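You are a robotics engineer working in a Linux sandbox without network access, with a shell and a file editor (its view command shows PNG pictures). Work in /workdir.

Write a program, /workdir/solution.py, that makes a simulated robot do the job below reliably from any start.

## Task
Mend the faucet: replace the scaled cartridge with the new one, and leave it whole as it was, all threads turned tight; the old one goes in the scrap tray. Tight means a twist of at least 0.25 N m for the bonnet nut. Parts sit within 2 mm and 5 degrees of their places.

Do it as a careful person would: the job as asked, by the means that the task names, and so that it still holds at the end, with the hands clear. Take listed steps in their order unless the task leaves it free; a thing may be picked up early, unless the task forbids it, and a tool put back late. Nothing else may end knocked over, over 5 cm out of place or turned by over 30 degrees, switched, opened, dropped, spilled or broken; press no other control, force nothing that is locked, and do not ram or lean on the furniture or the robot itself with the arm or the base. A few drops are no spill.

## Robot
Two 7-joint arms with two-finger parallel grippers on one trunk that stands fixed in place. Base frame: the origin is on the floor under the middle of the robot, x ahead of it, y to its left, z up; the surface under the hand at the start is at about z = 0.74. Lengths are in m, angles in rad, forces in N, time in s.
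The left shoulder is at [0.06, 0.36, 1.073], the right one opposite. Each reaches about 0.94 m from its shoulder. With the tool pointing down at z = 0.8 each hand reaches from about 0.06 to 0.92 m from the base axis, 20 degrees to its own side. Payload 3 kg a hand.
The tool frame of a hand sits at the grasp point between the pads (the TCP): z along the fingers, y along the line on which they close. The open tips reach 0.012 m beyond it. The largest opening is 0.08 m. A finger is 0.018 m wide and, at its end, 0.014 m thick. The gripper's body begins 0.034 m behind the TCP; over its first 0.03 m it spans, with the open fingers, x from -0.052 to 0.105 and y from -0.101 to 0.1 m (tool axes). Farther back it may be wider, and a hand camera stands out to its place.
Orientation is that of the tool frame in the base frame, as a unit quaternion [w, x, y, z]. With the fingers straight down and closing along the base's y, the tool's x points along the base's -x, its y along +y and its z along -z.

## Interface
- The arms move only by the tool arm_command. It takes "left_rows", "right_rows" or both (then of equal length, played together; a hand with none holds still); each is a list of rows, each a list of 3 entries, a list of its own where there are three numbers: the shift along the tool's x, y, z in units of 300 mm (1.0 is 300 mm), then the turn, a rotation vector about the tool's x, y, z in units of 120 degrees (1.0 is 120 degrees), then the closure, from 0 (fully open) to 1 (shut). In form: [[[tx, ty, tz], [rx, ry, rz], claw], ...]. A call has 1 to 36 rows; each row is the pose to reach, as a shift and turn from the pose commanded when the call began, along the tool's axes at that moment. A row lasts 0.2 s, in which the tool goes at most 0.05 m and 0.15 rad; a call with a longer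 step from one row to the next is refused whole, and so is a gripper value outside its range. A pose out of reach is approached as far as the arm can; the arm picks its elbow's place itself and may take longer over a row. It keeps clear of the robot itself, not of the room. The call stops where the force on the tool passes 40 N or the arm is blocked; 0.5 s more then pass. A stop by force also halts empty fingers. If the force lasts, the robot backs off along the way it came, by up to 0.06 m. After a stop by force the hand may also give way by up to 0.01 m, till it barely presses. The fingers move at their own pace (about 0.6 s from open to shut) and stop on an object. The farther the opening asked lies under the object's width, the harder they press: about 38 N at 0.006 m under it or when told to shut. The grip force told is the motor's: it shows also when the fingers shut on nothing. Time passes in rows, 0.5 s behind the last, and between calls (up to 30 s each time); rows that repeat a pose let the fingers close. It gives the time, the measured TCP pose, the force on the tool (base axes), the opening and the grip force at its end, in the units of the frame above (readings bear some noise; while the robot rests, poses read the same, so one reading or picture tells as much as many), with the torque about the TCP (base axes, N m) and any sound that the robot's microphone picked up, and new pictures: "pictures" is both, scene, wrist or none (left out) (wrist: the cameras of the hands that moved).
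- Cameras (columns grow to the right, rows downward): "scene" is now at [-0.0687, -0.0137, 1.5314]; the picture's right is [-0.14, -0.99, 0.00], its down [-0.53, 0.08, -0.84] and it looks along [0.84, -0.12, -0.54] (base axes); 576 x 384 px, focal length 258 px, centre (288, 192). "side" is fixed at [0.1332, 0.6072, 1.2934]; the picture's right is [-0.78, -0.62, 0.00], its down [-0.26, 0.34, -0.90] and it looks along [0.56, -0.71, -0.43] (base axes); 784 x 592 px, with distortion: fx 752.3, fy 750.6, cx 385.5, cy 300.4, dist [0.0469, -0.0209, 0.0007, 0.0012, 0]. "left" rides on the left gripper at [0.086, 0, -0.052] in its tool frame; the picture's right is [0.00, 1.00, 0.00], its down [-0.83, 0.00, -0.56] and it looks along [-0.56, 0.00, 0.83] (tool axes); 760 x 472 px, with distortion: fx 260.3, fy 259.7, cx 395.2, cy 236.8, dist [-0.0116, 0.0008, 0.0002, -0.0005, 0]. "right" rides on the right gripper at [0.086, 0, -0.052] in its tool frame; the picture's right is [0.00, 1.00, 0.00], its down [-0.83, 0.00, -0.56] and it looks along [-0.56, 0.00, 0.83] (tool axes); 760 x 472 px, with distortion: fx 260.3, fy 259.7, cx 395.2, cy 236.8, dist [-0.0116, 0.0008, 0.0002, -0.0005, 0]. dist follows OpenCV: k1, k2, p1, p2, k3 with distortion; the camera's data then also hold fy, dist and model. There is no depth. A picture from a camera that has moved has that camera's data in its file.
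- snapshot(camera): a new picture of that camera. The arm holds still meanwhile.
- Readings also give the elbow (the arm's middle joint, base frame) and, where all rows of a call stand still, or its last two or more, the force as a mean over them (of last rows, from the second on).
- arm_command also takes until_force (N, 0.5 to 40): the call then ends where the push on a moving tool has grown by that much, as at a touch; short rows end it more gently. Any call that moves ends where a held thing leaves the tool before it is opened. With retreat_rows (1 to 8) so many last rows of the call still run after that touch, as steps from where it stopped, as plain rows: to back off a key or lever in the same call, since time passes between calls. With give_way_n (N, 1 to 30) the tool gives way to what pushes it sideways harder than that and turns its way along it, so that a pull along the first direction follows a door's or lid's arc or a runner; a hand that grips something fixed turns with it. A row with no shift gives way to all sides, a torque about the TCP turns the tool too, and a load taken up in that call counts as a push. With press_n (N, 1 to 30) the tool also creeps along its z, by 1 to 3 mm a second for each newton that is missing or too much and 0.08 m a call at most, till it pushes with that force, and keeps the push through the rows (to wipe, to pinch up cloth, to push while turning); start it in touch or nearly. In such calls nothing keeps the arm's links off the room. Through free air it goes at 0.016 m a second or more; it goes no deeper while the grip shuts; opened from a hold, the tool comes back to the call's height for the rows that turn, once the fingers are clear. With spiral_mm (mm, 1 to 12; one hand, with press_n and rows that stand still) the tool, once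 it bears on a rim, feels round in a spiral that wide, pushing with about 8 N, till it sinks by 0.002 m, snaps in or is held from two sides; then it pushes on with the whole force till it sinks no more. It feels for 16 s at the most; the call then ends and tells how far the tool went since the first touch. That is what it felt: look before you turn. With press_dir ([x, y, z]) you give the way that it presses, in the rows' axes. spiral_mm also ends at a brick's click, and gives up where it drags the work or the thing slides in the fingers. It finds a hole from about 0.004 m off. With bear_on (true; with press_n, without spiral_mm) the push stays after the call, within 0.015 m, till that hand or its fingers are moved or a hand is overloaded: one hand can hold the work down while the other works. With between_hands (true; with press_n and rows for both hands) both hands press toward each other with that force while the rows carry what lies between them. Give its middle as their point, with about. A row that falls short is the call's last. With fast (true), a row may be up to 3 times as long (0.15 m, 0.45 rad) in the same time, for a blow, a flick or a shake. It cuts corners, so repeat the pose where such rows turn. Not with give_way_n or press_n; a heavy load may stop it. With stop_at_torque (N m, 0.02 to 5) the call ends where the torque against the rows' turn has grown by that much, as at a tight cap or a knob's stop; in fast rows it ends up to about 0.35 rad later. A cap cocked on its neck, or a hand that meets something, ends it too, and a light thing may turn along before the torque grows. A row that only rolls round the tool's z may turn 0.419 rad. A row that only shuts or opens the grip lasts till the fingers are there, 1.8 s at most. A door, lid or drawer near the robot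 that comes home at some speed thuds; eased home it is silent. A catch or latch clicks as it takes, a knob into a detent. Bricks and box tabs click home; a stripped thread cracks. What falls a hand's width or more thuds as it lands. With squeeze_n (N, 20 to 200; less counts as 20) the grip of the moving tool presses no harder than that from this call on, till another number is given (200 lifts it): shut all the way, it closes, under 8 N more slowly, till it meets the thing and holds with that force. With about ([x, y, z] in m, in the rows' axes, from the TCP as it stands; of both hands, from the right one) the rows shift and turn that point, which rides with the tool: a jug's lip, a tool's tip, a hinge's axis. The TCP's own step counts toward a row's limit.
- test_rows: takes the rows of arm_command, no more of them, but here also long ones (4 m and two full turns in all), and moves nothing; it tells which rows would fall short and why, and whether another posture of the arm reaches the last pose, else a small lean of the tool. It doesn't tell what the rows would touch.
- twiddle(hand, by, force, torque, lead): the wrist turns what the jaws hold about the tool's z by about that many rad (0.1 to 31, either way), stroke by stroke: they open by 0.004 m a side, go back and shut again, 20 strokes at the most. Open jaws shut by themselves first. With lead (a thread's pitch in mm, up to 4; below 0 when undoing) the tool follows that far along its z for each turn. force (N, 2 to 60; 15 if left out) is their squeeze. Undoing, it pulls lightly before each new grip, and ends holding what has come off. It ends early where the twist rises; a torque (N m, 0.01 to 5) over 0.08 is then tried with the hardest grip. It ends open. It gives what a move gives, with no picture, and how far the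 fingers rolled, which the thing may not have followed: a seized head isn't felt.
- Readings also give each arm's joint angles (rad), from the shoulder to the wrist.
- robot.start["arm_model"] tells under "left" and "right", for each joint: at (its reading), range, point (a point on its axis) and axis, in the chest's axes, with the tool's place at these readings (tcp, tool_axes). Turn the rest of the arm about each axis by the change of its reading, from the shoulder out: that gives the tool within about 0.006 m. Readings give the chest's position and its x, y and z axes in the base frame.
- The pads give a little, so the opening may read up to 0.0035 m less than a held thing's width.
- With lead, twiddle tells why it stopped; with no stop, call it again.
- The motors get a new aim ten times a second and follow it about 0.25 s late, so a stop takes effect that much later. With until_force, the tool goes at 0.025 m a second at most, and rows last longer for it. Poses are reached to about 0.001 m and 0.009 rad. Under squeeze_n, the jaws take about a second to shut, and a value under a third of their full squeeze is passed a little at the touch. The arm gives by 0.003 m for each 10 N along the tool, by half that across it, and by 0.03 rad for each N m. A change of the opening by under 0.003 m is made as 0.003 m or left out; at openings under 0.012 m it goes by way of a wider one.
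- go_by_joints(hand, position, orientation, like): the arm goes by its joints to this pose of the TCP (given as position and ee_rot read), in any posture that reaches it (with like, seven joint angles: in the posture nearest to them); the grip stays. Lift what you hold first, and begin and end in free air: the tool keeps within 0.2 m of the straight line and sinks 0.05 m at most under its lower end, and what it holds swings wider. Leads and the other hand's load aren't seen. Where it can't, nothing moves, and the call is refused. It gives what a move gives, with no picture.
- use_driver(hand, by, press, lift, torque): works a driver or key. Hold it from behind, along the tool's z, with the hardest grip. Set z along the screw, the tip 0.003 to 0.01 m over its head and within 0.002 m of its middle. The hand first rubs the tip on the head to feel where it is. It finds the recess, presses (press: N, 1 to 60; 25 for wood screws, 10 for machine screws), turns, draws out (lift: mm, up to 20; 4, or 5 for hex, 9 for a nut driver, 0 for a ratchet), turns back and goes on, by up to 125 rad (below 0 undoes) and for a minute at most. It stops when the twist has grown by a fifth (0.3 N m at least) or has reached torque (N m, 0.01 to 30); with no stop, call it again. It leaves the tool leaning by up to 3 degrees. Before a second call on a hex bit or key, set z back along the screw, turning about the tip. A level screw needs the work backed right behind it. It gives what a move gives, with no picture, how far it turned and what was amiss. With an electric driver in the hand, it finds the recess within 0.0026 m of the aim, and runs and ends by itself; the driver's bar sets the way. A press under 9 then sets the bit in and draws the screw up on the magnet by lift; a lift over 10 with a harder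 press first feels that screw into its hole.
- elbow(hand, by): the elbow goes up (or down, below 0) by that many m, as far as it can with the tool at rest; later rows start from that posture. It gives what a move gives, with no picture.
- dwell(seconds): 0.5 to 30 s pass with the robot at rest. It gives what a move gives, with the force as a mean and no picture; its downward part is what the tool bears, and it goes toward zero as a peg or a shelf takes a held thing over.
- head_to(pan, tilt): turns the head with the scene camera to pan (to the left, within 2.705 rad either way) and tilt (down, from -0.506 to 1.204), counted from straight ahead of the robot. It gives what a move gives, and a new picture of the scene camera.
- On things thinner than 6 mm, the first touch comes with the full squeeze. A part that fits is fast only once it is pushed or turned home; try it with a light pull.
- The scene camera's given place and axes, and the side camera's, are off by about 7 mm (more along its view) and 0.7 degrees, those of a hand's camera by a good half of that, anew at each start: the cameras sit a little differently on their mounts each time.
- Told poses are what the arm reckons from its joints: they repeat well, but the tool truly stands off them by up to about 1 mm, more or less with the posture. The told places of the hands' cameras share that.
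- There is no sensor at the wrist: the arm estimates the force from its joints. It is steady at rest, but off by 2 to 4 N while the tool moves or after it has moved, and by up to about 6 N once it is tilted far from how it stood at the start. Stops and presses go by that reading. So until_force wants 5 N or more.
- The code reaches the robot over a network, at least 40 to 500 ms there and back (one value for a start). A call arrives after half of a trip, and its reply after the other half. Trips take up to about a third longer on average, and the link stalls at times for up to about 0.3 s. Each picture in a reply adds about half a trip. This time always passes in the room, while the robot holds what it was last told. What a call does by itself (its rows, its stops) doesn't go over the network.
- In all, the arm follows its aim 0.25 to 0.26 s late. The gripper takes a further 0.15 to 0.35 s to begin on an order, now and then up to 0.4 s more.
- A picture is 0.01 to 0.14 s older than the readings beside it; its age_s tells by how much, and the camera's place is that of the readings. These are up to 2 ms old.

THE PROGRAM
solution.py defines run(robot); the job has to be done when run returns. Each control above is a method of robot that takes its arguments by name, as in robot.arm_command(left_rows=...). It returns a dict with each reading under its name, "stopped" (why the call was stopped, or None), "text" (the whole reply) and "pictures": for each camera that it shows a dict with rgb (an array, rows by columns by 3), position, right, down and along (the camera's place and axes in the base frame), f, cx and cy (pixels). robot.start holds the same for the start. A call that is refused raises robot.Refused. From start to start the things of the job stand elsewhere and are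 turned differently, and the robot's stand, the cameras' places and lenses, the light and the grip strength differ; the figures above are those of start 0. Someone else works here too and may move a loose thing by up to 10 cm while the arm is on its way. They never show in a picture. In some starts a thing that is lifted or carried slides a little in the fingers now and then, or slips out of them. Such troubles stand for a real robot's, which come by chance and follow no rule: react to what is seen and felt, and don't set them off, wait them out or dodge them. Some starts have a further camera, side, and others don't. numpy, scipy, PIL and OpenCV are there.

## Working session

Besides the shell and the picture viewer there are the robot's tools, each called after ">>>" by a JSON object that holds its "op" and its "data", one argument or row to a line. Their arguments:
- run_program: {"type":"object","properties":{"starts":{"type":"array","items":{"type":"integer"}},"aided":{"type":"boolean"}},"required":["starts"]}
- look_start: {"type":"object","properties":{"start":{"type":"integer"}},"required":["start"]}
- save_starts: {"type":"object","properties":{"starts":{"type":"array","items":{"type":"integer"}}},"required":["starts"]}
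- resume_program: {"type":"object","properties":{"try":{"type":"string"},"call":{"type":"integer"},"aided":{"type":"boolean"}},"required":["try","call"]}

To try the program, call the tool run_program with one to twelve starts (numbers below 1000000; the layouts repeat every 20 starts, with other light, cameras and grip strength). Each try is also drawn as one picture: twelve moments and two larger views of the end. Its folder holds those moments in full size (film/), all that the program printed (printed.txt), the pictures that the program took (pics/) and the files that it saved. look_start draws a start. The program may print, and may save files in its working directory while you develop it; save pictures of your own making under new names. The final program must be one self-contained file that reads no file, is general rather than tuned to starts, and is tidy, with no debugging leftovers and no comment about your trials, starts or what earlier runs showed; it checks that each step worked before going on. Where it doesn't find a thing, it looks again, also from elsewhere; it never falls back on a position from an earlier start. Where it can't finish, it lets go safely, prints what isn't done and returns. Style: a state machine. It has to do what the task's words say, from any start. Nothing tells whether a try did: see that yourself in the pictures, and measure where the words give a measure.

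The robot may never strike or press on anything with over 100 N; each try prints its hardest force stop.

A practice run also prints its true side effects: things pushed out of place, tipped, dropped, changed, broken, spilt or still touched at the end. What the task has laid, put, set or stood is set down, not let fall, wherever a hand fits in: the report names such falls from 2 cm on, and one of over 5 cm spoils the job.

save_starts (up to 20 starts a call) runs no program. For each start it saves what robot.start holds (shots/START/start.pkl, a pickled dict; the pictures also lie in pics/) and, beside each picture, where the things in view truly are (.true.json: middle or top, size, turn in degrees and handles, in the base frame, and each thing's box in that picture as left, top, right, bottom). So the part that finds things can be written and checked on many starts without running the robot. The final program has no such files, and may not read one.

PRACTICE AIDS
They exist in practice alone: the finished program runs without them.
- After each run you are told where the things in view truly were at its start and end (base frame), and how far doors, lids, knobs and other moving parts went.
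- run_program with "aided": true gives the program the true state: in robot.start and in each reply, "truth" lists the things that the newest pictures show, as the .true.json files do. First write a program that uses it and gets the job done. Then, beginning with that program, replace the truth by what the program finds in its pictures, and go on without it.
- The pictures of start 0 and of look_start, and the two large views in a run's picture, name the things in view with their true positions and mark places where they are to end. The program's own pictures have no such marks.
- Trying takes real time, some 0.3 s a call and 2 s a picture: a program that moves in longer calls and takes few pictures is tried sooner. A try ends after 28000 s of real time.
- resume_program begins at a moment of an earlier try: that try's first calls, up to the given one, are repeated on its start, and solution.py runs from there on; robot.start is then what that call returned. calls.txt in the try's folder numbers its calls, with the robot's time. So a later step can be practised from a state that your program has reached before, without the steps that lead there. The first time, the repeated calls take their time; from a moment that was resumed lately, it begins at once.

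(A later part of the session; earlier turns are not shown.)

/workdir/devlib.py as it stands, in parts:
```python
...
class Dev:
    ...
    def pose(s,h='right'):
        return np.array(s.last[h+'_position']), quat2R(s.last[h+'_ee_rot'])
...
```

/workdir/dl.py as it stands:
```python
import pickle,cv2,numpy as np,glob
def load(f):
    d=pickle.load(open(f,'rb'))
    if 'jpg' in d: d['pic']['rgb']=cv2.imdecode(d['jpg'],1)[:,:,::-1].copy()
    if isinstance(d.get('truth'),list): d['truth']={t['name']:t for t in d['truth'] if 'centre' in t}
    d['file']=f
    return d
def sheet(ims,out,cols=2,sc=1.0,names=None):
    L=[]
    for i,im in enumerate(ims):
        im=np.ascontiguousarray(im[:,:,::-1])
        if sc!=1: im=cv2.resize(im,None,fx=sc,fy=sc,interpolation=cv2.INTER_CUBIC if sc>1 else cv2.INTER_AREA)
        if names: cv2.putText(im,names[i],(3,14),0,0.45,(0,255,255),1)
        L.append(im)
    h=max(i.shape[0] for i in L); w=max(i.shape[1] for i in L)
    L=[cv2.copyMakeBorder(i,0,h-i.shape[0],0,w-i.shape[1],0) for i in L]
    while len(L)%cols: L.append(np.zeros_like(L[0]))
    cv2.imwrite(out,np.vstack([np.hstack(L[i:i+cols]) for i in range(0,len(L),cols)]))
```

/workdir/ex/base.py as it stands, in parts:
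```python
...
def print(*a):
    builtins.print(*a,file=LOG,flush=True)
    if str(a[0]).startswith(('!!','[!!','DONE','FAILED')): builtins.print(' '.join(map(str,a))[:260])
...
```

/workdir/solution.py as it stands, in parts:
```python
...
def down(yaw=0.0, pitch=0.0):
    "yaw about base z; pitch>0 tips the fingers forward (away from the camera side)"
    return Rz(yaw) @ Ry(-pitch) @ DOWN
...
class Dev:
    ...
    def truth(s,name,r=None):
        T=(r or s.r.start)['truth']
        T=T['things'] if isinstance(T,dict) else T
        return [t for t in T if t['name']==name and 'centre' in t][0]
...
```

View /workdir/v/a.png

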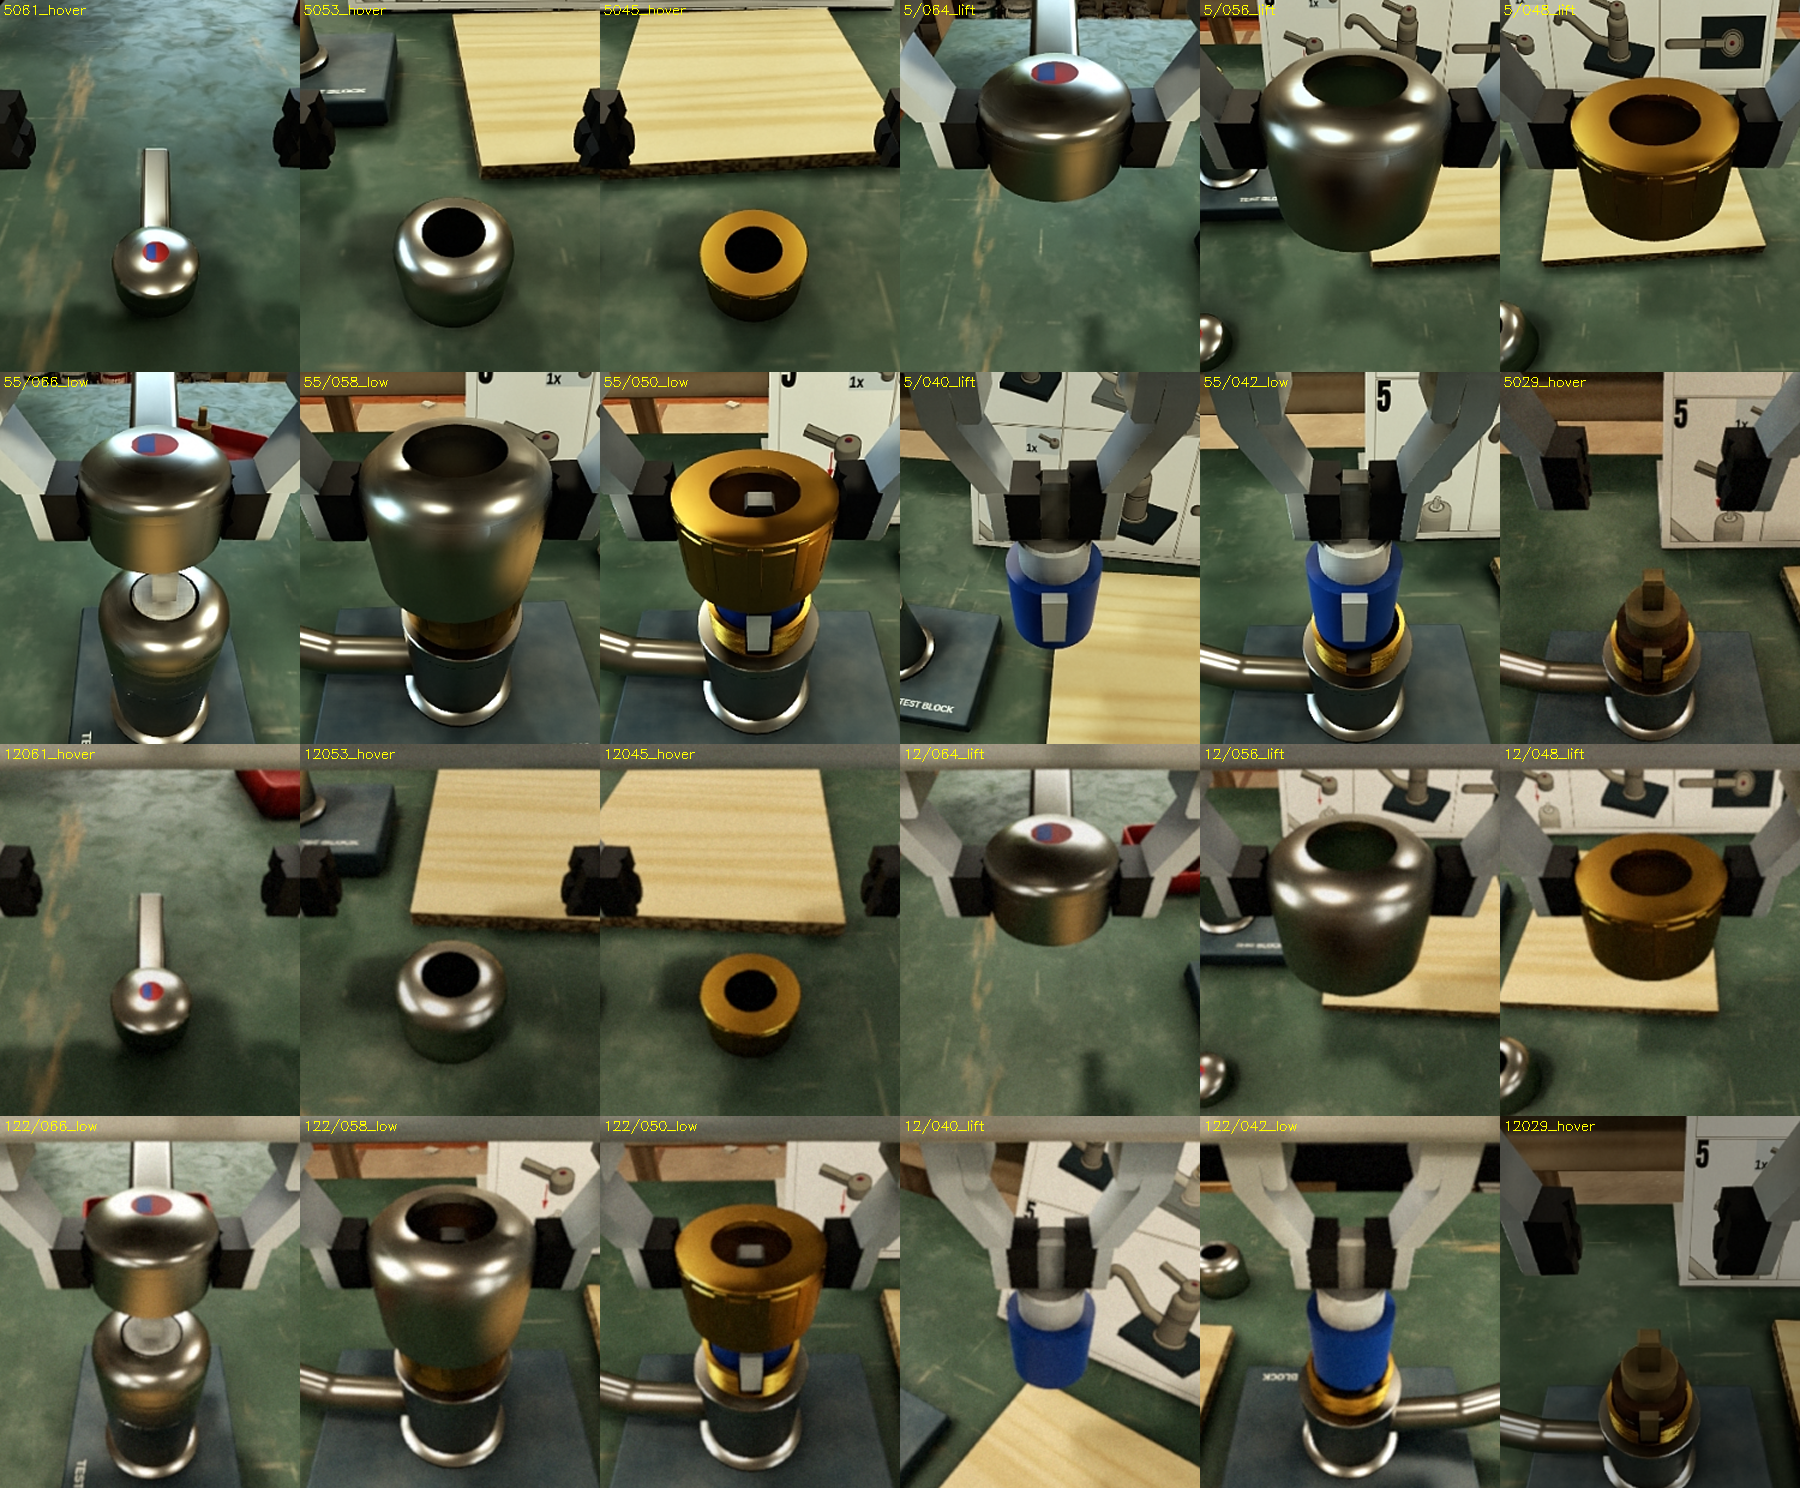

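```bash
cd /workdir && mkdir -p src
cat > src/a_shapes.py <<'E'
"""Mend the faucet: strip it, swap the cartridge and build it up again.

Both hand cameras are first calibrated on the coloured dot of the handle.  Every part is then
found by fitting the outline of a small solid model to the pictures: on the table, on the faucet
and in the fingers.  A state machine works through the job and checks each step.
"""
import math

import cv2
import numpy as np
from scipy.optimize import least_squares
from scipy.spatial.transform import Rotation

MM = 0.001
X, Y, UP = np.eye(3)


# ---------------------------------------------------------------------------------------------
# Poses and solids
# ---------------------------------------------------------------------------------------------

def turn(vector):
    """Rotation matrix of a rotation vector."""
    return Rotation.from_rotvec(vector).as_matrix()


def turn_vector(matrix):
    return Rotation.from_matrix(matrix).as_rotvec()


def wrap(angle, period=2 * math.pi):
    return (angle + period / 2) % period - period / 2


def unit(vectors):
    return vectors / (np.linalg.norm(vectors, axis=-1, keepdims=True) + 1e-12)


def heading(angle):
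    return np.array([math.cos(angle), math.sin(angle), 0.0])


class Pose:
    """A rigid frame: position p and axes R."""

    def __init__(self, p=(0, 0, 0), R=None):
        self.p = np.array(p, float)
        self.R = np.eye(3) if R is None else np.array(R, float)

    def __matmul__(self, other):
        return Pose(self.p + self.R @ other.p, self.R @ other.R)

    def inverse(self):
        return Pose(-self.p @ self.R, self.R.T)

    def to_world(self, points):
        return points @ self.R.T + self.p

    def to_local(self, points):
        return (points - self.p) @ self.R

    def shifted(self, shift):
        return Pose(self.p + shift, self.R)

    def turned(self, vector, about=None):
        about = self.p if about is None else about
        return Pose(about + turn(vector) @ (self.p - about), turn(vector) @ self.R)

    @property
    def yaw(self):
        return math.atan2(self.R[1, 0], self.R[0, 0])

    @property
    def tilt(self):
        return math.acos(np.clip(self.R[2, 2], -1, 1))


def upright(p, yaw=0.0):
    return Pose(p, turn(yaw * UP))


class Lathe:
    """A solid of revolution about z.  The profile and the visible rings are (radius, z) in mm."""

    def __init__(self, profile, rings=(), colour=None):
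        self.r, self.z = np.array(profile, float).T * MM
        self.rings = np.array(rings, float).reshape(-1, 2) * MM
        self.colour = colour
        rows = []
        for i in range(len(self.r) - 1):
            dr, dz = self.r[i + 1] - self.r[i], self.z[i + 1] - self.z[i]
            length = math.hypot(dr, dz)
            for s in np.linspace(0, 1, 2 + int(length / (2 * MM))):
                rows.append((self.r[i] + s * dr, self.z[i] + s * dz, dz / length, -dr / length))
        r, z, nr, nz = np.array(rows).T[:, :, None]
        angle = np.linspace(0, 2 * math.pi, 49)
        self.grid = np.stack(np.broadcast_arrays(r * np.cos(angle), r * np.sin(angle), z), -1)
        self.normal = np.stack(np.broadcast_arrays(nr * np.cos(angle), nr * np.sin(angle), nz), -1)

    def holds(self, points, margin=0.0):
        z = points[..., 2]
        radius = np.hypot(points[..., 0], points[..., 1])
        nearest = np.clip(self.z[self.r.argmax()], z - margin, z + margin) if margin > 0 else z
        return ((z > self.z[0] - margin) & (z < self.z[-1] + margin)
                & (radius < np.interp(nearest, self.z, self.r) + margin))

    def skin(self):
        return self.grid[::2, :-1:3].reshape(-1, 3)

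    def edges(self, eye):
        """Points and tangents of the outline seen from eye, and of the rings."""
        facing = ((eye - self.grid) * self.normal).sum(-1)
        points, tangents = [], []
        for angle_step in (0, 1):
            a = np.s_[:, :-1] if angle_step else np.s_[:-1]
            b = np.s_[:, 1:] if angle_step else np.s_[1:]
            flips = facing[a] * facing[b] < 0
            share = (facing[a][flips] / (facing[a][flips] - facing[b][flips]))[:, None]
            point = self.grid[a][flips] * (1 - share) + self.grid[b][flips] * share
            normal = self.normal[a][flips] * (1 - share) + self.normal[b][flips] * share
            points.append(point)
            tangents.append(np.cross(normal, eye - point))
        for r, z in self.rings:
            angle = np.linspace(0, 2 * math.pi, max(20, int(r / (0.35 * MM))), endpoint=False)
            points.append(np.c_[r * np.cos(angle), r * np.sin(angle), 0 * angle + z])
            tangents.append(np.c_[-np.sin(angle), np.cos(angle), 0 * angle])
        return np.vstack(points), unit(np.vstack(tangents))


class Box:
    """A box between two corners (mm), turned about its middle by a rotation vector."""

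    def __init__(self, low, high, lean=(0, 0, 0), colour=None, step=2.5):
        low, high = np.array(low) * MM, np.array(high) * MM
        self.pose, self.half = Pose((low + high) / 2, turn(lean)), (high - low) / 2
        self.colour, self.step = colour, step * MM
        points, tangents = [], []
        for axis in range(3):
            count = max(1, round(2 * self.half[axis] / self.step))
            along = np.outer(np.linspace(-1, 1, 2 * count + 1)[1::2], np.eye(3)[axis])
            for a in (-1, 1):
                for b in (-1, 1):
                    points.append((along + np.roll([0, a, b], axis)) * self.half)
                    tangents.append(np.tile(self.pose.R[:, axis], (count, 1)))
        self.points, self.tangents = self.pose.to_world(np.vstack(points)), np.vstack(tangents)

    def holds(self, points, margin=0.0):
        return (np.abs(self.pose.to_local(points)) < self.half + margin).all(-1)

    def skin(self):
        ticks = [np.linspace(-1, 1, 2 + int(h / self.step)) for h in self.half]
        grid = np.stack(np.meshgrid(*ticks), -1).reshape(-1, 3)
        return self.pose.to_world(grid[np.abs(grid).max(1) == 1] * self.half)

    def edges(self, eye):
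        return self.points, self.tangents


class Placed:
    """A solid set at a pose within its model."""

    def __init__(self, solid, pose):
        self.solid, self.pose, self.colour = solid, pose, solid.colour

    def holds(self, points, margin=0.0):
        return self.solid.holds(self.pose.to_local(points), margin)

    def skin(self):
        return self.pose.to_world(self.solid.skin())

    def edges(self, eye):
        points, tangents = self.solid.edges(self.pose.to_local(eye))
        return self.pose.to_world(points), tangents @ self.pose.R.T


class Model:
    """A rigid thing made of solids."""

    def __init__(self, *solids):
        self.solids = solids
        self.skin = np.vstack([s.skin() for s in solids])
        self.low, self.high = self.skin.min(0) - MM, self.skin.max(0) + MM

    def plus(self, other, pose):
        return Model(*self.solids, *[Placed(s, pose) for s in other.solids])

    def holds(self, points, margin=0.0):
        near = ((points > self.low - margin) & (points < self.high + margin)).all(-1)
        if near.any():
            some = points[near]
            near[near] = np.any([s.holds(some, margin) for s in self.solids], axis=0)
        return near

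    def hides(self, points, eye):
        """Which of the points (model frame) the model covers when seen from eye."""
        steps = 0.7 * MM * np.arange(1, 26) ** 1.6
        rays = points[:, None] + steps[:, None] * unit(eye - points)[:, None]
        return self.holds(rays, -0.3 * MM).any(1)

    def outline(self, eye):
        """Evenly spread visible edge points and their tangents, in the model frame."""
        points, tangents = map(np.vstack, zip(*[s.edges(eye) for s in self.solids]))
        cells = np.c_[np.round(points / (1.8 * MM)), np.abs(tangents[:, 2]) > 0.7]
        keep = np.unique(cells @ [1, 1e3, 1e6, 1e9], return_index=True)[1]
        keep = keep[~self.hides(points[keep], eye)]
        return points[keep], tangents[keep]
E
cat > src/b_models.py <<'E'


def rod(start, end, radius):
    """A round bar between two points (mm)."""
    start, way = np.array(start, float), np.subtract(end, start)
    length = np.linalg.norm(way)
    axes = turn(unit(np.cross(UP, way)) * math.acos(way[2] / length))
    return Placed(Lathe([(radius, 0), (radius, length)]), Pose(start * MM, axes))


def cartridge(body, trim):
    return Model(Lathe([(17.5, 0), (17.5, 36), (12, 38)], [(17.5, 0), (17.5, 36)], body),
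                 Lathe([(12, 38), (12, 49)], [(12, 38), (12, 49)], trim),
                 Box((-5, -5, 49), (5, 5, 66), colour=trim),
                 Box((16, -4, 10), (20.5, 4, 30), colour=trim))


# Each model stands on its origin; its x points along the lever, the spout or the rib.
HANDLE = Model(Lathe([(21, 0), (21, 18), (19, 23), (13, 27), (6, 28.5)], [(21, 0), (6, 28.5)], "chrome"),
               Box((15, -8, 20), (74, 8, 26), lean=(0, -0.2, 0), colour="chrome"))
DOME = Model(Lathe([(28, 0), (28, 26), (26, 33), (20, 38), (13.5, 39)], [(28, 0), (13.5, 39)], "chrome"))
NUT = Model(Lathe([(23.5, 0), (23.5, 24), (13, 27)], [(23.5, 0), (23.5, 24), (13, 27)], "brass"))
NEW = cartridge("blue", "white")
OLD = cartridge("brown", "brown")
BODY = Model(Box((-60, -60, 0), (110, 60, 20), step=6),
             Lathe([(32, 20), (32, 24), (27, 26), (27, 92)], [(32, 20), (27, 26), (27, 92)], "chrome"),
             Lathe([(21, 92), (21, 107)], [(21, 107), (18, 107)], "brass"),
             rod((25, 0, 60), (70, 0, 70), 10), rod((70, 0, 70), (150, 0, 100), 10))
E
cat > src/c_vision.py <<'E'


# ---------------------------------------------------------------------------------------------
# Pictures
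# ---------------------------------------------------------------------------------------------

class Camera:
    """A told camera, corrected by a mount error: turn, shift (camera axes) and zoom."""

    def __init__(self, told, mount):
        u, _, v = np.linalg.svd(np.array([told["right"], told["down"], told["along"]]).T)
        self.pose = Pose(told["position"], u @ v) @ Pose(mount[3:6], turn(mount[:3]))
        self.focal = np.array([told["f"], told.get("fy", told["f"])]) * (1 + mount[6])
        self.centre = np.array([told["cx"], told["cy"]])
        self.dist = np.array(told.get("dist", np.zeros(5)), float)

    def project(self, points):
        local = self.pose.to_local(points)
        depth = np.maximum(local[..., 2], 0.01)
        x, y = local[..., 0] / depth, local[..., 1] / depth
        k1, k2, p1, p2, k3 = self.dist
        r = np.minimum(x * x + y * y, 4.0)
        gain = 1 + r * (k1 + r * (k2 + r * k3))
        return np.stack([x * gain + 2 * p1 * x * y + p2 * (r + 2 * x * x),
                         y * gain + 2 * p2 * x * y + p1 * (r + 2 * y * y)], -1) * self.focal + self.centre

    def on_plane(self, pixel, z):
        """Where the ray through a pixel meets the level z; None where it doesn't."""
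        flat = ((np.array(pixel) - self.centre) / self.focal).reshape(1, 1, 2)
        ray = self.pose.R @ np.append(cv2.undistortPoints(flat, np.eye(3), self.dist).ravel(), 1)
        return self.pose.p + ray * (z - self.pose.p[2]) / ray[2] if ray[2] < -0.1 else None
E
cat > dv/lib.py <<'E'
import sys; sys.path.insert(0,'/workdir')
from dl import *
import os
for f in sorted(glob.glob('/workdir/src/[abc]_*.py')): exec(compile(open(f).read(),f,'exec'))
np.set_printoptions(precision=2,suppress=True,linewidth=170)
def q2R(q): return Rotation.from_quat([q[1],q[2],q[3],q[0]]).as_matrix()
TN={'faucet handle':'HANDLE','trim dome':'DOME','bonnet nut':'NUT','new cartridge':'NEW','scaled cartridge':'OLD','old faucet':'BODY'}
def true_pose(t):
    c=np.array(t['centre']); a=math.radians(t['yaw']); n=t['name']; c[2]=t['foot_top_z'][0]
    if 'handle' in n: a+=math.pi; c-=0.0265*heading(a)
    if 'old faucet' in n: a+=math.pi; c-=0.0495*heading(a)
    if 'cartridge' in n: a-=math.pi/2; c-=0.0013*heading(a)
    return upright(c,a)
def draw(rgb,cam,items,sc=4,pad=12,flip=True,box=None):
    U=[cam.project(pose.to_world(m.outline(pose.to_local(cam.pose.p))[0])) for m,pose in items]
    A=np.vstack(U); 
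    x0,y0=np.maximum(A.min(0)-pad,0).astype(int); x1,y1=np.minimum(A.max(0)+pad,[rgb.shape[1],rgb.shape[0]]).astype(int)
    if box: x0,y0,x1,y1=box
    if sc>20: sc=sc/max(x1-x0,y1-y0)
    im=cv2.resize((255*(rgb[y0:y1,x0:x1]/255)**0.65).astype(np.uint8),None,fx=sc,fy=sc,interpolation=cv2.INTER_CUBIC)
    for u,c in zip(U,[(255,0,255),(0,255,255),(255,0,0),(0,255,0),(255,255,0)]):
        for p in (u-[x0,y0]+.5)*sc-.5: cv2.circle(im,(int(round(p[0])),int(round(p[1]))),1,c,-1)
    return im[::-1,::-1] if flip else im
E
cat > dv/o1.py <<'E'
exec(open('dv/lib.py').read())
C=pickle.load(open('dv/cal.pkl','rb'))
r='runs/015_start7'; x=C[r]; mount=np.r_[x[:6]/1000,0]; off=x[6:9]/1000
ims=[]
for k,names in [(3,['faucet handle','old faucet']),(15,['trim dome']),(21,['bonnet nut']),(38,['new cartridge']),(44,['old faucet']),(62,['faucet handle'])]:
    d=load(glob.glob(f'{r}/{k:03d}*.pkl')[0]); cam=Camera(d['pic'],mount)
    ims.append(draw(d['pic']['rgb'],cam,[(globals()[TN[n]],true_pose(d['truth'][n]).shifted(off)) for n in names],600))
sheet(ims,'v/a.png',3)
E
python3 dv/o1.py
```

```text
(no output)
```

View /workdir/v/a.png

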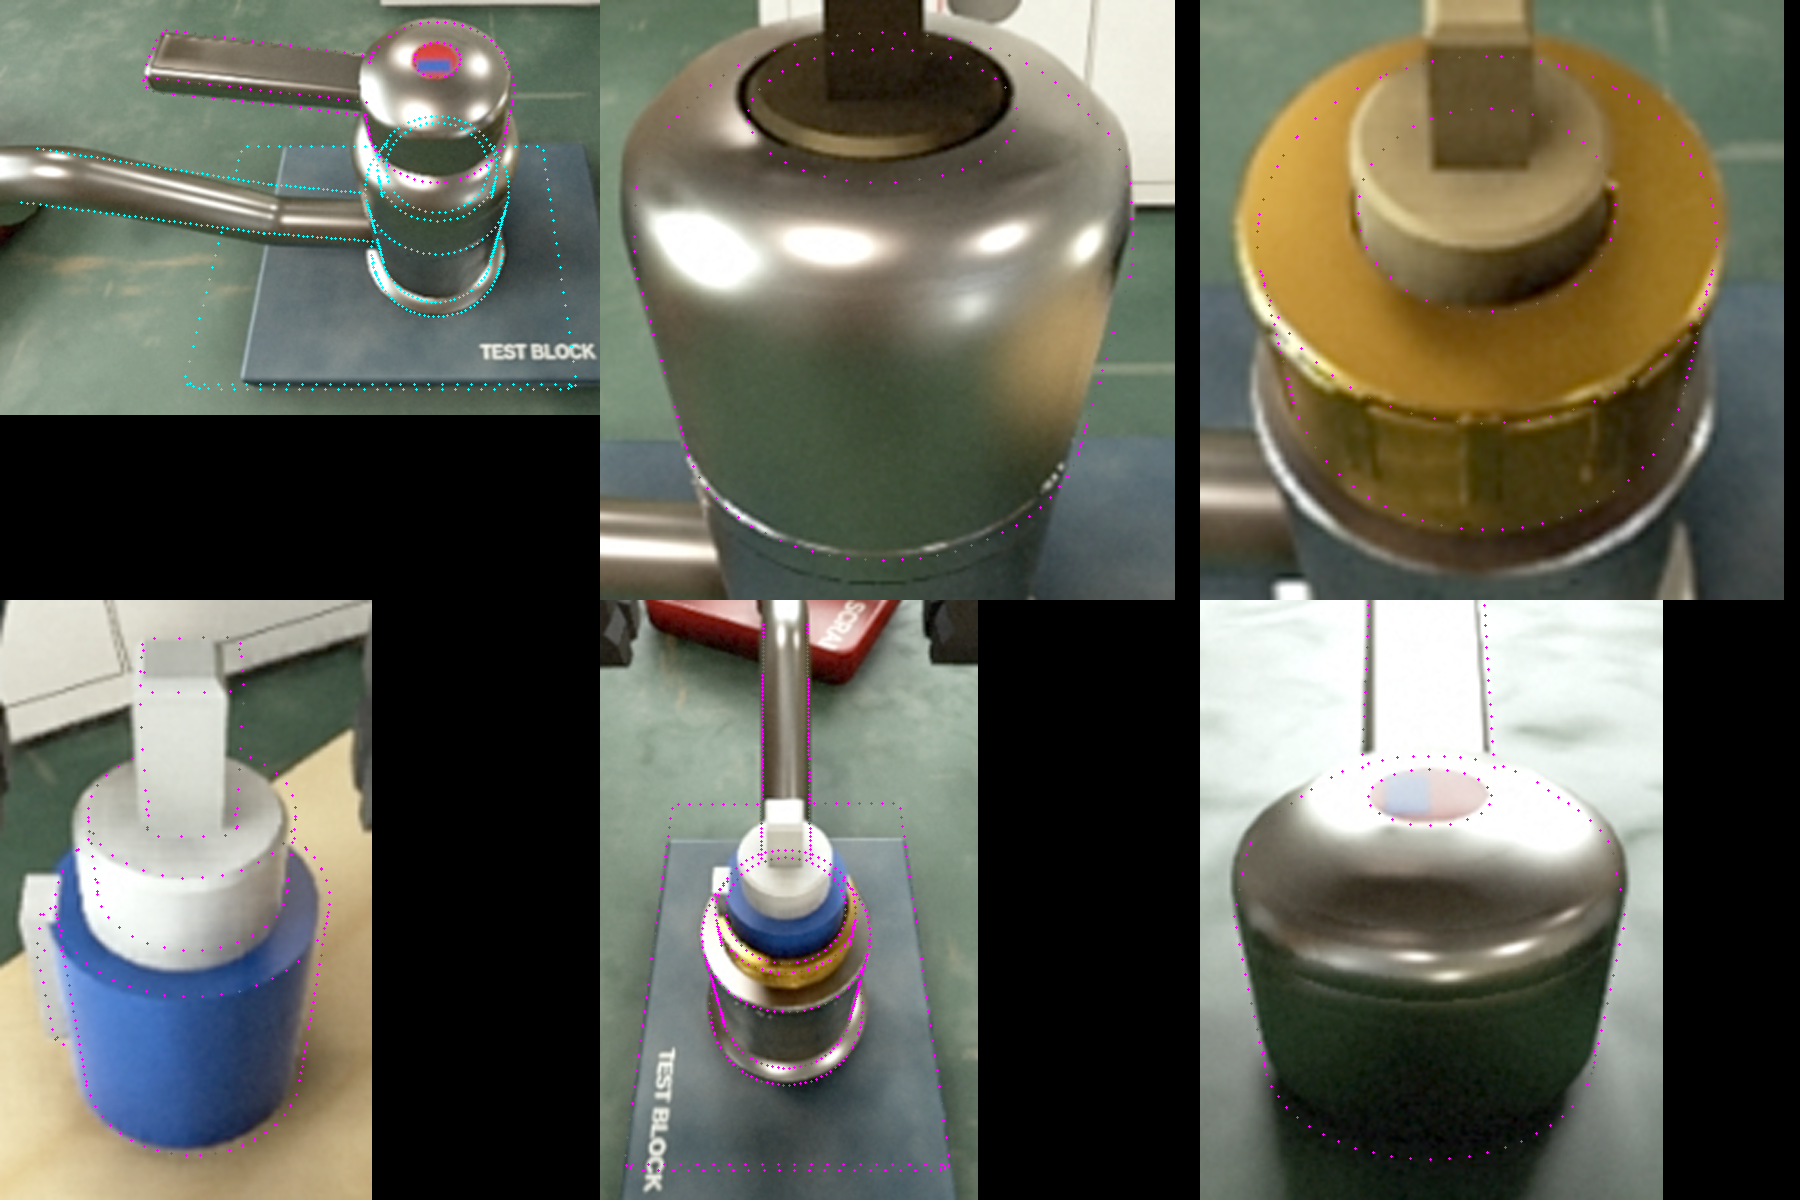

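```bash
cd /workdir && cat >> src/c_vision.py <<'E'


class View:
    """One picture, with its camera and the known things (model, pose) that may block the sight."""

    def __init__(self, told, mount, blockers=()):
        self.told, self.camera, self.blockers = told, Camera(told, mount), list(blockers)
        self.rgb = cv2.GaussianBlur(np.asarray(told["rgb"], np.float32), (0, 0), 0.7)
        red, green, blue = np.moveaxis(np.log(self.rgb + 20), -1, 0)
        self.tone = np.dstack([(red + green + blue) / 3, 1.5 * (red - green), 1.2 * (blue - green)])
        self.limit = np.array(self.rgb.shape[1::-1]) - 3
        self.cache = {}

    def shows(self, points):
        """Which points lie in the picture and are not hidden by a blocker."""
        pixels = self.camera.project(points)
        seen = ((pixels > 2) & (pixels < self.limit)).all(-1)
        seen &= self.camera.pose.to_local(points)[:, 2] > 0.02
        for model, pose in self.blockers:
            seen &= ~model.hides(pose.to_local(points), pose.to_local(self.camera.pose.p))
        return seen

    def outline(self, model, pose):
        """The model's visible edge points, their pixels and the edges' normals in the picture."""
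        points, tangents = model.outline(pose.to_local(self.camera.pose.p))
        points, tangents = pose.to_world(points), tangents @ pose.R.T
        seen = self.shows(points)
        points, tangents = points[seen], tangents[seen]
        pixels = self.camera.project(points)
        along = unit(self.camera.project(points + 0.2 * MM * tangents) - pixels)
        return points, pixels, along[:, ::-1] * [1, -1]

    def edges_across(self, pixels, normals, reach):
        """Offsets along each normal, and the strength (0 to 1) of an edge at each of them."""
        offsets = np.arange(-reach - 1.5, reach + 1.6, 0.5)
        across = pixels[:, None] + offsets[:, None] * normals[:, None]
        along = (normals[:, ::-1] * [1, -1])[:, None]
        lines = [sample(self.tone, across + k * along) for k in (-2, -1, 0, 1, 2)]
        tone = np.mean(lines, axis=0)
        slope = np.linalg.norm(tone[:, 4:] - tone[:, :-4], axis=-1)
        skew = np.linalg.norm(lines[3] - lines[1], axis=-1)[:, 3:-3]
        peak = slope[:, 1:-1]
        strength = peak ** 2 / (peak ** 2 + 2 * skew ** 2 + 0.08 ** 2)
        return offsets[3:-3], strength * ((peak >= slope[:, 2:]) & (peak >= slope[:, :-2]))

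    def match(self, model, pose):
        """How well (0 to 1) the model's outline lies on edges of the picture."""
        _, pixels, normals = self.outline(model, pose)
        if len(pixels) < 25:
            return 0.0
        offsets, strength = self.edges_across(pixels, normals, 2)
        return float((strength * np.exp(-offsets ** 2 / 2)).max(1).mean())


def sample(image, pixels):
    return cv2.remap(image, pixels.astype(np.float32), None, cv2.INTER_LINEAR, borderMode=cv2.BORDER_REPLICATE)


def fit(model, guess, views, shift, twist, axes=np.eye(3), reach=8):
    """Pull a model's outline onto the edges of the views.

    shift (mm) and twist (degrees) tell, along and about the given axes, how far off the guess may be;
    reach is how many pixels away edges are looked for.
    """
    spread = np.r_[np.multiply(shift, MM), np.radians(twist)]
    middle = np.array([0, 0, (model.low[2] + model.high[2]) / 2])
    pose, total = guess, np.zeros(6)
    for span in (reach, reach, max(3, reach // 2), 3):
        centre, levers, strengths = pose.to_world(middle), [], []
        for view in views:
            points, pixels, normals = view.outline(model, pose)
            if len(points):
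                gain = np.stack([((view.camera.project(points + 0.1 * MM * axis) - pixels) * normals).sum(1)
                                 for axis in np.eye(3)], -1) / (0.1 * MM)
                levers.append(np.c_[gain @ axes, np.cross(points - centre, gain) @ axes] * spread)
                offsets, strength = view.edges_across(pixels, normals, span)
                strengths.append(strength)
        if not levers:
            break
        lever, strength, step = np.vstack(levers), np.vstack(strengths), np.zeros(6)
        for width in np.geomspace(span / 2, max(0.7, span / 6), 8):
            belief = strength * np.exp(-0.5 * ((offsets - (lever @ step)[:, None]) / width) ** 2)
            belief /= 4 * (belief.sum(1, keepdims=True) + 0.3)
            step = np.linalg.solve(lever.T @ (belief.sum(1)[:, None] * lever) + np.eye(6),
                                   lever.T @ (belief @ offsets) - total)
        total += step
        step *= spread
        pose = pose.turned(axes @ step[3:], centre).shifted(axes @ step[:3])
    return pose


def measure_dot(view, pixel, radius):
    """The centre of the handle's red and blue dot near a pixel, or None if it isn't clearly there."""
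    half = int(2.5 * radius) + 3
    corner = np.round(pixel).astype(int) - half
    if (corner < 0).any() or (corner + 2 * half > view.limit).any():
        return None
    patch = view.rgb[corner[1]:corner[1] + 2 * half, corner[0]:corner[0] + 2 * half]
    patch = cv2.resize(patch, None, fx=4, fy=4)
    vivid = (np.maximum(patch[..., 0], patch[..., 2]) - patch[..., 1]) / (patch.max(2) + 15)
    middle = np.s_[4 * half - int(2 * radius):4 * half + int(2 * radius)]
    level = np.median(vivid[middle, middle])
    contours = cv2.findContours(np.uint8(vivid > 0.55 * level), cv2.RETR_EXTERNAL, cv2.CHAIN_APPROX_NONE)[0]
    contours = [c for c in contours if cv2.pointPolygonTest(c, (4 * half, 4 * half), False) > 0]
    if level < 0.2 or not contours or len(contours[0]) < 20:
        return None
    centre, sizes, _ = cv2.fitEllipse(contours[0])
    fill = cv2.contourArea(contours[0]) / (math.pi / 4 * sizes[0] * sizes[1])
    if not (0.75 < max(sizes) / (8 * radius) < 1.4 and 0.9 < fill < 1.05):
        return None
    return corner + (np.array(centre) + 0.5) / 4 - 0.5


def find_dots(view, z):
    """Pixels and places (at the level z) of red dots with a blue bar."""
    red, green, blue = np.moveaxis(view.rgb, -1, 0)
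    reds, blues = (red > 1.45 * green + 8) & (red > 1.15 * blue), (blue > 1.2 * green + 5) & (blue > red)
    both = cv2.morphologyEx(np.uint8(reds | blues), cv2.MORPH_CLOSE, np.ones((3, 3), np.uint8))
    count, labels, stats, centres = cv2.connectedComponentsWithStats(both)
    found = []
    for k in range(1, count):
        place = view.camera.on_plane(centres[k], z)
        if place is not None and 12 < stats[k, 4] < 1500:
            blob = labels == k
            if reds[blob].mean() > 0.2 and blues[blob].mean() > 0.06:
                radius = DOT_RADIUS * view.camera.focal[0] / view.camera.pose.to_local(place)[2]
                pixel = measure_dot(view, centres[k], radius)
                if pixel is not None:
                    found.append((pixel, view.camera.on_plane(pixel, z)))
    return found


def solve_mount(sightings, dot, height_spread):
    """The camera's mount error and the dot's place from (told camera, pixel) pairs; and the misfit."""
    spread = np.r_[[0.006] * 3, 0.003, 0.003, 0.009, 0.012, 0.02, 0.02, height_spread]

    def misses(x):
        x = x * spread
        return np.array([Camera(told, x[:7]).project(dot + x[7:]) - pixel for told, pixel in sightings])

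    x = np.zeros(10)
    for loss in ("linear", "soft_l1"):
        x = least_squares(lambda x: np.r_[misses(x).ravel() / 0.5, x], x, loss=loss, f_scale=2).x
    return x[:7] * spread[:7], dot + x[7:] * spread[7:], np.linalg.norm(misses(x), axis=1)
E
cat >> src/b_models.py <<'E'

DOT_RADIUS = 6 * MM


def gripper(width):
    """The hand in its tool frame, opened to a width."""
    gap, solids = width / MM / 2, []
    for side in (-1, 1):
        def span(near, far):
            return sorted((side * (gap + near), side * (gap + far)))
        for x, y, z in ((9, span(0, 14), (-9, 12)), (10, span(6, 26), (-22, -9)), (11, span(16, 38), (-34, -22))):
            solids.append(Box((-x, y[0], z[0]), (x, y[1], z[1]), step=3))
    return Model(*solids,
                 Box((-32, -101, -100), (32, 101, -34), step=6),
                 Box((-52, -45, -200), (52, 45, -44), step=8))


LENS = Model(Box((60, -22, -100), (105, 22, -48), step=6))
E
cat > src/d_arm.py <<'E'


# ---------------------------------------------------------------------------------------------
# Arms
# ---------------------------------------------------------------------------------------------

OPENING = 0.08
WRIST_MIDDLE, WRIST_SWING = -0.785, 2.6


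class Trouble(Exception):
    """A step did not work out."""


def hand_pose(p, yaw=0.0, pitch=0.0, roll=0.0):
    """Fingers down.  At yaw 0 the camera is on the robot's side; pitch tips the fingers away from it."""
    return Pose(p, turn(yaw * UP) @ turn(-pitch * Y) @ turn(roll * X) @ np.diag([-1.0, 1.0, -1.0]))


def hand_yaw(pose):
    return math.atan2(-pose.R[0, 1], pose.R[1, 1])


class Hand:
    """One arm with its gripper and camera."""

    def __init__(self, robot, readings, name):
        self.robot, self.readings, self.name = robot, readings, name
        self.side = 1 if name == "left" else -1
        self.shoulder = np.array([0.06, 0.36 * self.side, 1.073])
        self.aim = self.pose
        self.closure = 0.0
        self.mount = np.zeros(7)

    def read(self, key):
        return self.readings[f"{self.name}_{key}"]

    @property
    def pose(self):
        w, x, y, z = self.read("ee_rot")
        return Pose(self.read("position"), Rotation.from_quat([x, y, z, w]).as_matrix())

    @property
    def width(self):
        return self.read("width")

    @property
    def wrist(self):
        return self.read("joint angles")[6]

    def swing_to(self, goal):
        now, then = self.aim.p - self.shoulder, goal.p - self.shoulder
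        return wrap(math.atan2(then[1], then[0]) - math.atan2(now[1], now[0]))

    def wrist_at(self, goal):
        """About how far from the middle of its range the last joint stands at a pose."""
        change = hand_yaw(goal) - hand_yaw(self.aim) - self.swing_to(goal)
        return wrap(self.wrist + self.side * change - WRIST_MIDDLE)

    def path(self, start, goal, step, angle_step, spin=None):
        """Poses along a straight line; the hand turns the way that its last joint allows."""
        if spin is None:
            spin = wrap(hand_yaw(goal) - hand_yaw(start))
            if abs(spin) > 0.3:
                spin += self.side * (self.wrist_at(goal) - self.wrist_at(start))
                spin -= wrap(hand_yaw(goal) - hand_yaw(start))
                spin += wrap(hand_yaw(goal) - hand_yaw(start) - spin)
        lean = turn_vector(start.R.T @ turn(-spin * UP) @ goal.R)
        count = math.ceil(max(np.linalg.norm(goal.p - start.p) / step,
                              (abs(spin) + np.linalg.norm(lean)) / angle_step, 1))
        return [Pose(start.p + s * (goal.p - start.p), turn(s * spin * UP) @ start.R @ turn(s * lean))
                for s in np.arange(1, count + 1) / count]

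    def rows(self, poses):
        steps = [self.aim.inverse() @ pose for pose in poses]
        return {f"{self.name}_rows": [[(s.p / 0.3).tolist(), (turn_vector(s.R) / math.radians(120)).tolist(),
                                       self.closure] for s in steps]}

    def play(self, poses, **options):
        """Run through poses; gives why the arm stopped early, or None."""
        while poses:
            count = 1
            while count < min(36, len(poses)) and np.trace(self.aim.R.T @ poses[count].R) > -0.7:
                count += 1
            reply = self.robot.arm_command(**self.rows(poses[:count]), **options)
            self.readings.update(reply)
            self.aim, poses = poses[count - 1], poses[count:]
            # The commanded pose isn't told: it is followed by reckoning and drawn toward the readings.
            shift, twist = self.pose.p - self.aim.p, turn_vector(self.pose.R @ self.aim.R.T)
            sure = not (reply["stopped"] or "press_n" in options)
            trust = 0.25 if sure and np.linalg.norm(shift) < 3 * MM and np.linalg.norm(twist) < 0.03 else 1.0
            self.aim = self.aim.turned(trust * twist).shifted(trust * shift)
            if reply["stopped"]:
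                return reply["stopped"]
        return None

    def move(self, goal, step=0.035, angle_step=0.13):
        """Go to a pose through free air."""
        stopped = self.play(self.path(self.aim, goal, step, angle_step))
        if stopped or np.linalg.norm(self.pose.p - goal.p) > 0.008:
            raise Trouble(f"the {self.name} arm did not arrive: {stopped or 'out of reach'}")

    def grip(self, width):
        self.closure = float(np.clip(1 - width / OPENING, 0, 1))
        self.play([self.aim] * 2)

    def look(self, blockers=()):
        told = self.robot.snapshot(camera=self.name)["pictures"][self.name]
        return View(told, self.mount, [(gripper(self.width), self.pose), *blockers])
E
cat > dv/spy.py <<'E'


import builtins, pickle, time as _time
np.set_printoptions(precision=4, suppress=True, linewidth=200)
_LOG = open('log.txt', 'w')
def log(*a):
    print(*a, file=_LOG, flush=True)
class Spy:
    """dev only: logs calls and keeps pictures with the truth"""
    def __init__(s, robot):
        s._r = robot; s.start = robot.start; s.Refused = robot.Refused; s.n = 0; s.calls = 0; s.last = dict(robot.start); s.tag = ''; s.truth = {}; s.extra = lambda: {}
        s.note(robot.start)
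    def note(s, r):
        T = r.get('truth') or []
        s.now = {t['name']: t for t in T if 'centre' in t}; s.truth.update(s.now)
    def __getattr__(s, name):
        def f(**k):
            r = getattr(s._r, name)(**k); s.calls += 1
            if name == 'snapshot':
                s.n += 1; s.note(r); pic = r['pictures'][k['camera']]
                pickle.dump(dict(pic={a: b for a, b in pic.items() if a != 'rgb'}, jpg=cv2.imencode('.png', pic['rgb'][:, :, ::-1])[1], state={a: b for a, b in s.last.items() if a not in ('pictures', 'text', 'truth', 'arm_model')}, truth=s.now, hand=k['camera'], **s.extra()), open(f'{s.n:03d}_{s.tag}.pkl', 'wb'))
                log(f'   c{s.calls} pic {s.n} {k["camera"]}', sorted(r) if s.n == 1 else '')
            elif 'right_position' in r:
                s.last = r; h = 'left' if 'left_rows' in k or k.get('hand') == 'left' else 'right'
                o = {a: b for a, b in k.items() if not a.endswith('_rows')}
                log(f'   c{s.calls} t{r["t"]:.0f} {h[0]} n{len(k.get(h + "_rows", []))} {o or ""} p{r[h + "_position"]} j7 {r[h + "_joint angles"][6]} w {r[h + "_width"]} F{r[h + "_wrist_force"]} Tz {r[h + "_wrist_torque"][2]}', r.get('heard') or '', r['stopped'] or '')
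            return r
        return f
E
cat > build.sh <<'E'
#!/bin/bash
# build.sh            -> final program ; build.sh ex/X.py [nojob] -> dev build with spy
cd /workdir
if [ -z "$1" ]; then cat src/*.py > solution.py; else cat src/*.py dv/spy.py "$1" > solution.py; fi
python3 -m py_compile solution.py && wc -l solution.py
E
chmod +x build.sh
cat > ex/f1.py <<'E'
CAL=[(0,0,0,(0,0,.11)),(0,0,0,(0,0,.05)),(0,0,0,(0,.07,.07)),(0,0,0,(0,-.07,.07)),(0,0,0,(.08,0,.07)),(0,-.45,0,(0,0,.06)),(0,.25,0,(0,0,.09)),(0,0,.4,(0,0,.07)),(0,0,-.4,(0,0,.07)),(-1.3,0,0,(0,0,.06)),(1.5,0,0,(0,0,.06)),(3.0,0,0,(0,0,.06))]
def run(robot):
    R=Spy(robot); rd=dict(robot.start); H={n:Hand(R,rd,n) for n in('left','right')}
    c=np.array(R.truth['trim dome']['centre']); c[2]=.903
    H['left'].move(hand_pose([.45,.42,1.1]))
    for n in ('right','left'):
        h=H[n]; R.tag='cal'+n[0]; S=[]
        h.move(hand_pose(c+[-.05,0,.16]))
        for yaw,pt,ro,at in CAL:
            g=hand_pose([0,0,0],-h.side*yaw,pt,ro); g.p=c-g.R@at
            try: h.move(g)
            except Trouble as e: log('!!',e)
            log('err',1000*(h.pose.p-g.p),1000*turn_vector(h.pose.R@g.R.T))
            v=h.look(); ds=[d for d in find_dots(v,c[2]) if np.linalg.norm(d[1]-c)<.03]
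            if ds: S.append((v.told,ds[0][0]))
        m,d,e=solve_mount(S,c,0.01); print(n,len(S),(m*1000).round(1),((d-c)*1000).round(1),e.round(1))
        h.move(hand_pose(c+[-.05,0,.16])); h.move(hand_pose([.45,.42*h.side,1.1]))
E
./build.sh ex/f1.py
```

```text
581 solution.py
```

>>> {"op": "run_program", "data": {
  "starts": [1,5,11,12],
  "aided": true
}}

```text
start 1: the program ran to its end; ended at 88 s after 59 calls; force stops 0; side effects: none; picture: runs/020_start1/film.png
truly, at the start (base frame, m): new cartridge middle [0.589, -0.226, 0.785], turned 111.0 degrees; trim dome middle [0.682, -0.099, 0.852], turned -90.0 degrees; faucet handle middle [0.682, -0.073, 0.891], turned -90.0 degrees; scaled cartridge middle [0.681, -0.099, 0.858], turned -90.0 degrees; scrap tray top [0.679, 0.244, 0.744], turned -106.0 degrees; scrap tray middle [0.679, 0.244, 0.755], turned -106.0 degrees; faucet parts board middle [0.693, -0.317, 0.746], turned -85.0 degrees; old faucet middle [0.682, -0.05, 0.797], turned -90.0 degrees
truly, at the end (base frame, m): new cartridge middle [0.589, -0.226, 0.785], turned 111.0 degrees; trim dome middle [0.682, -0.099, 0.852], turned -90.0 degrees; faucet handle middle [0.682, -0.073, 0.891], turned -90.0 degrees; scaled cartridge middle [0.681, -0.099, 0.858], turned -90.0 degrees; scrap tray top [0.679, 0.244, 0.744], turned -106.0 degrees; faucet parts board middle [0.693, -0.317, 0.746], turned -85.0 degrees
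right 11 [ 2.4  1.9 -3.9  1.8 -4.6 -4.1  1.5] [-1.6 -0.2 -3.3] [1.1 0.4 0.4 0.6 0.  0.8 0.9 0.9 0.5 1.7 0.7]
left 12 [ 5.9  4.5 -4.9  3.1  1.6 -1.7 -8.7] [ 0.4 -0.5 -2.7] [0.7 0.4 0.1 1.1 1.  0.9 2.3 0.5 0.6 1.5 1.  1.4]

start 5: the program ran to its end; ended at 85 s after 59 calls; force stops 0; side effects: none; picture: runs/020_start5/film.png
truly, at the start (base frame, m): new cartridge middle [0.686, -0.206, 0.785], turned -81.0 degrees; trim dome middle [0.732, -0.049, 0.852], turned -90.0 degrees; faucet handle middle [0.732, -0.023, 0.891], turned -90.0 degrees; scrap tray top [0.793, 0.293, 0.744], turned -118.0 degrees; faucet parts board middle [0.757, -0.301, 0.746], turned -86.0 degrees
truly, at the end (base frame, m): new cartridge middle [0.686, -0.206, 0.785], turned -81.0 degrees; trim dome middle [0.732, -0.049, 0.852], turned -90.0 degrees; faucet handle middle [0.732, -0.023, 0.891], turned -90.0 degrees; scrap tray top [0.793, 0.293, 0.744], turned -118.0 degrees
right 12 [-4.5  6.7  1.8  1.   2.3 -0.2  7.5] [-0.2 -2.2 -0.5] [0.9 0.3 0.4 0.3 0.5 0.2 0.9 0.9 0.4 0.2 1.  0.5]
left 12 [ 6.7 -0.8 -6.5  1.6 -4.8  3.4  2.1] [-0.  -0.3 -1.8] [0.9 0.6 0.2 0.4 0.4 0.4 1.  0.5 0.4 0.3 1.  0.8]

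start 11: the program ran to its end; ended at 79 s after 59 calls; force stops 0; side effects: none; picture: runs/020_start11/film.png
truly, at the start (base frame, m): new cartridge middle [0.622, -0.188, 0.785], turned 13.0 degrees; trim dome middle [0.682, -0.049, 0.852], turned -90.0 degrees; faucet handle middle [0.682, -0.023, 0.891], turned -90.0 degrees; scrap tray top [0.672, 0.267, 0.744], turned -108.0 degrees; scrap tray middle [0.672, 0.267, 0.755], turned -108.0 degrees; old faucet middle [0.682, 0.0, 0.797], turned -90.0 degrees
truly, at the end (base frame, m): new cartridge middle [0.622, -0.188, 0.785], turned 13.0 degrees; trim dome middle [0.682, -0.049, 0.852], turned -90.0 degrees; faucet handle middle [0.682, -0.023, 0.891], turned -90.0 degrees; scrap tray top [0.672, 0.267, 0.744], turned -108.0 degrees; faucet parts board middle [0.679, -0.299, 0.746], turned -102.0 degrees; scrap tray middle [0.672, 0.267, 0.755], turned -108.0 degrees
right 12 [ -2.2   2.1 -15.6  -0.3   1.    6.1  -7.4] [-0.4 -0.  -2.1] [0.6 0.4 0.3 0.6 0.3 0.8 0.9 0.4 0.5 1.4 0.7 1.5]
left 12 [  0.6  -0.4  -8.4   1.7  -0.3   3.4 -23.9] [ 0.6 -0.6 -1.8] [1.6 2.2 0.3 1.2 0.6 0.1 0.6 0.7 1.  0.8 0.7 1.3]

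start 12: the program ran to its end; ended at 80 s after 59 calls; force stops 0; side effects: none; picture: runs/020_start12/film.png
truly, at the start (base frame, m): new cartridge middle [0.803, -0.242, 0.785], turned 120.0 degrees; trim dome middle [0.732, -0.049, 0.852], turned -90.0 degrees; faucet handle middle [0.732, -0.023, 0.891], turned -90.0 degrees; scrap tray top [0.728, 0.224, 0.744], turned -85.0 degrees; faucet parts board middle [0.742, -0.274, 0.746], turned -93.0 degrees; scrap tray middle [0.728, 0.224, 0.755], turned -85.0 degrees
truly, at the end (base frame, m): new cartridge middle [0.803, -0.242, 0.785], turned 120.0 degrees; trim dome middle [0.732, -0.049, 0.852], turned -90.0 degrees; faucet handle middle [0.732, -0.023, 0.891], turned -90.0 degrees; scrap tray top [0.728, 0.224, 0.744], turned -85.0 degrees
right 12 [ -1.9  -2.1  -3.2   1.    0.9 -10.6  -3.3] [-0.1  0.5 -1.4] [0.7 1.  0.3 0.7 0.3 0.4 1.1 0.9 0.8 0.7 2.6 1.5]
left 12 [-1.2  1.3 -1.  -0.6  1.9  9.2  0. ] [-0.1 -0.2 -2. ] [0.7 0.3 0.3 0.3 0.2 0.3 0.8 0.2 0.6 0.3 0.7 0.5]
```

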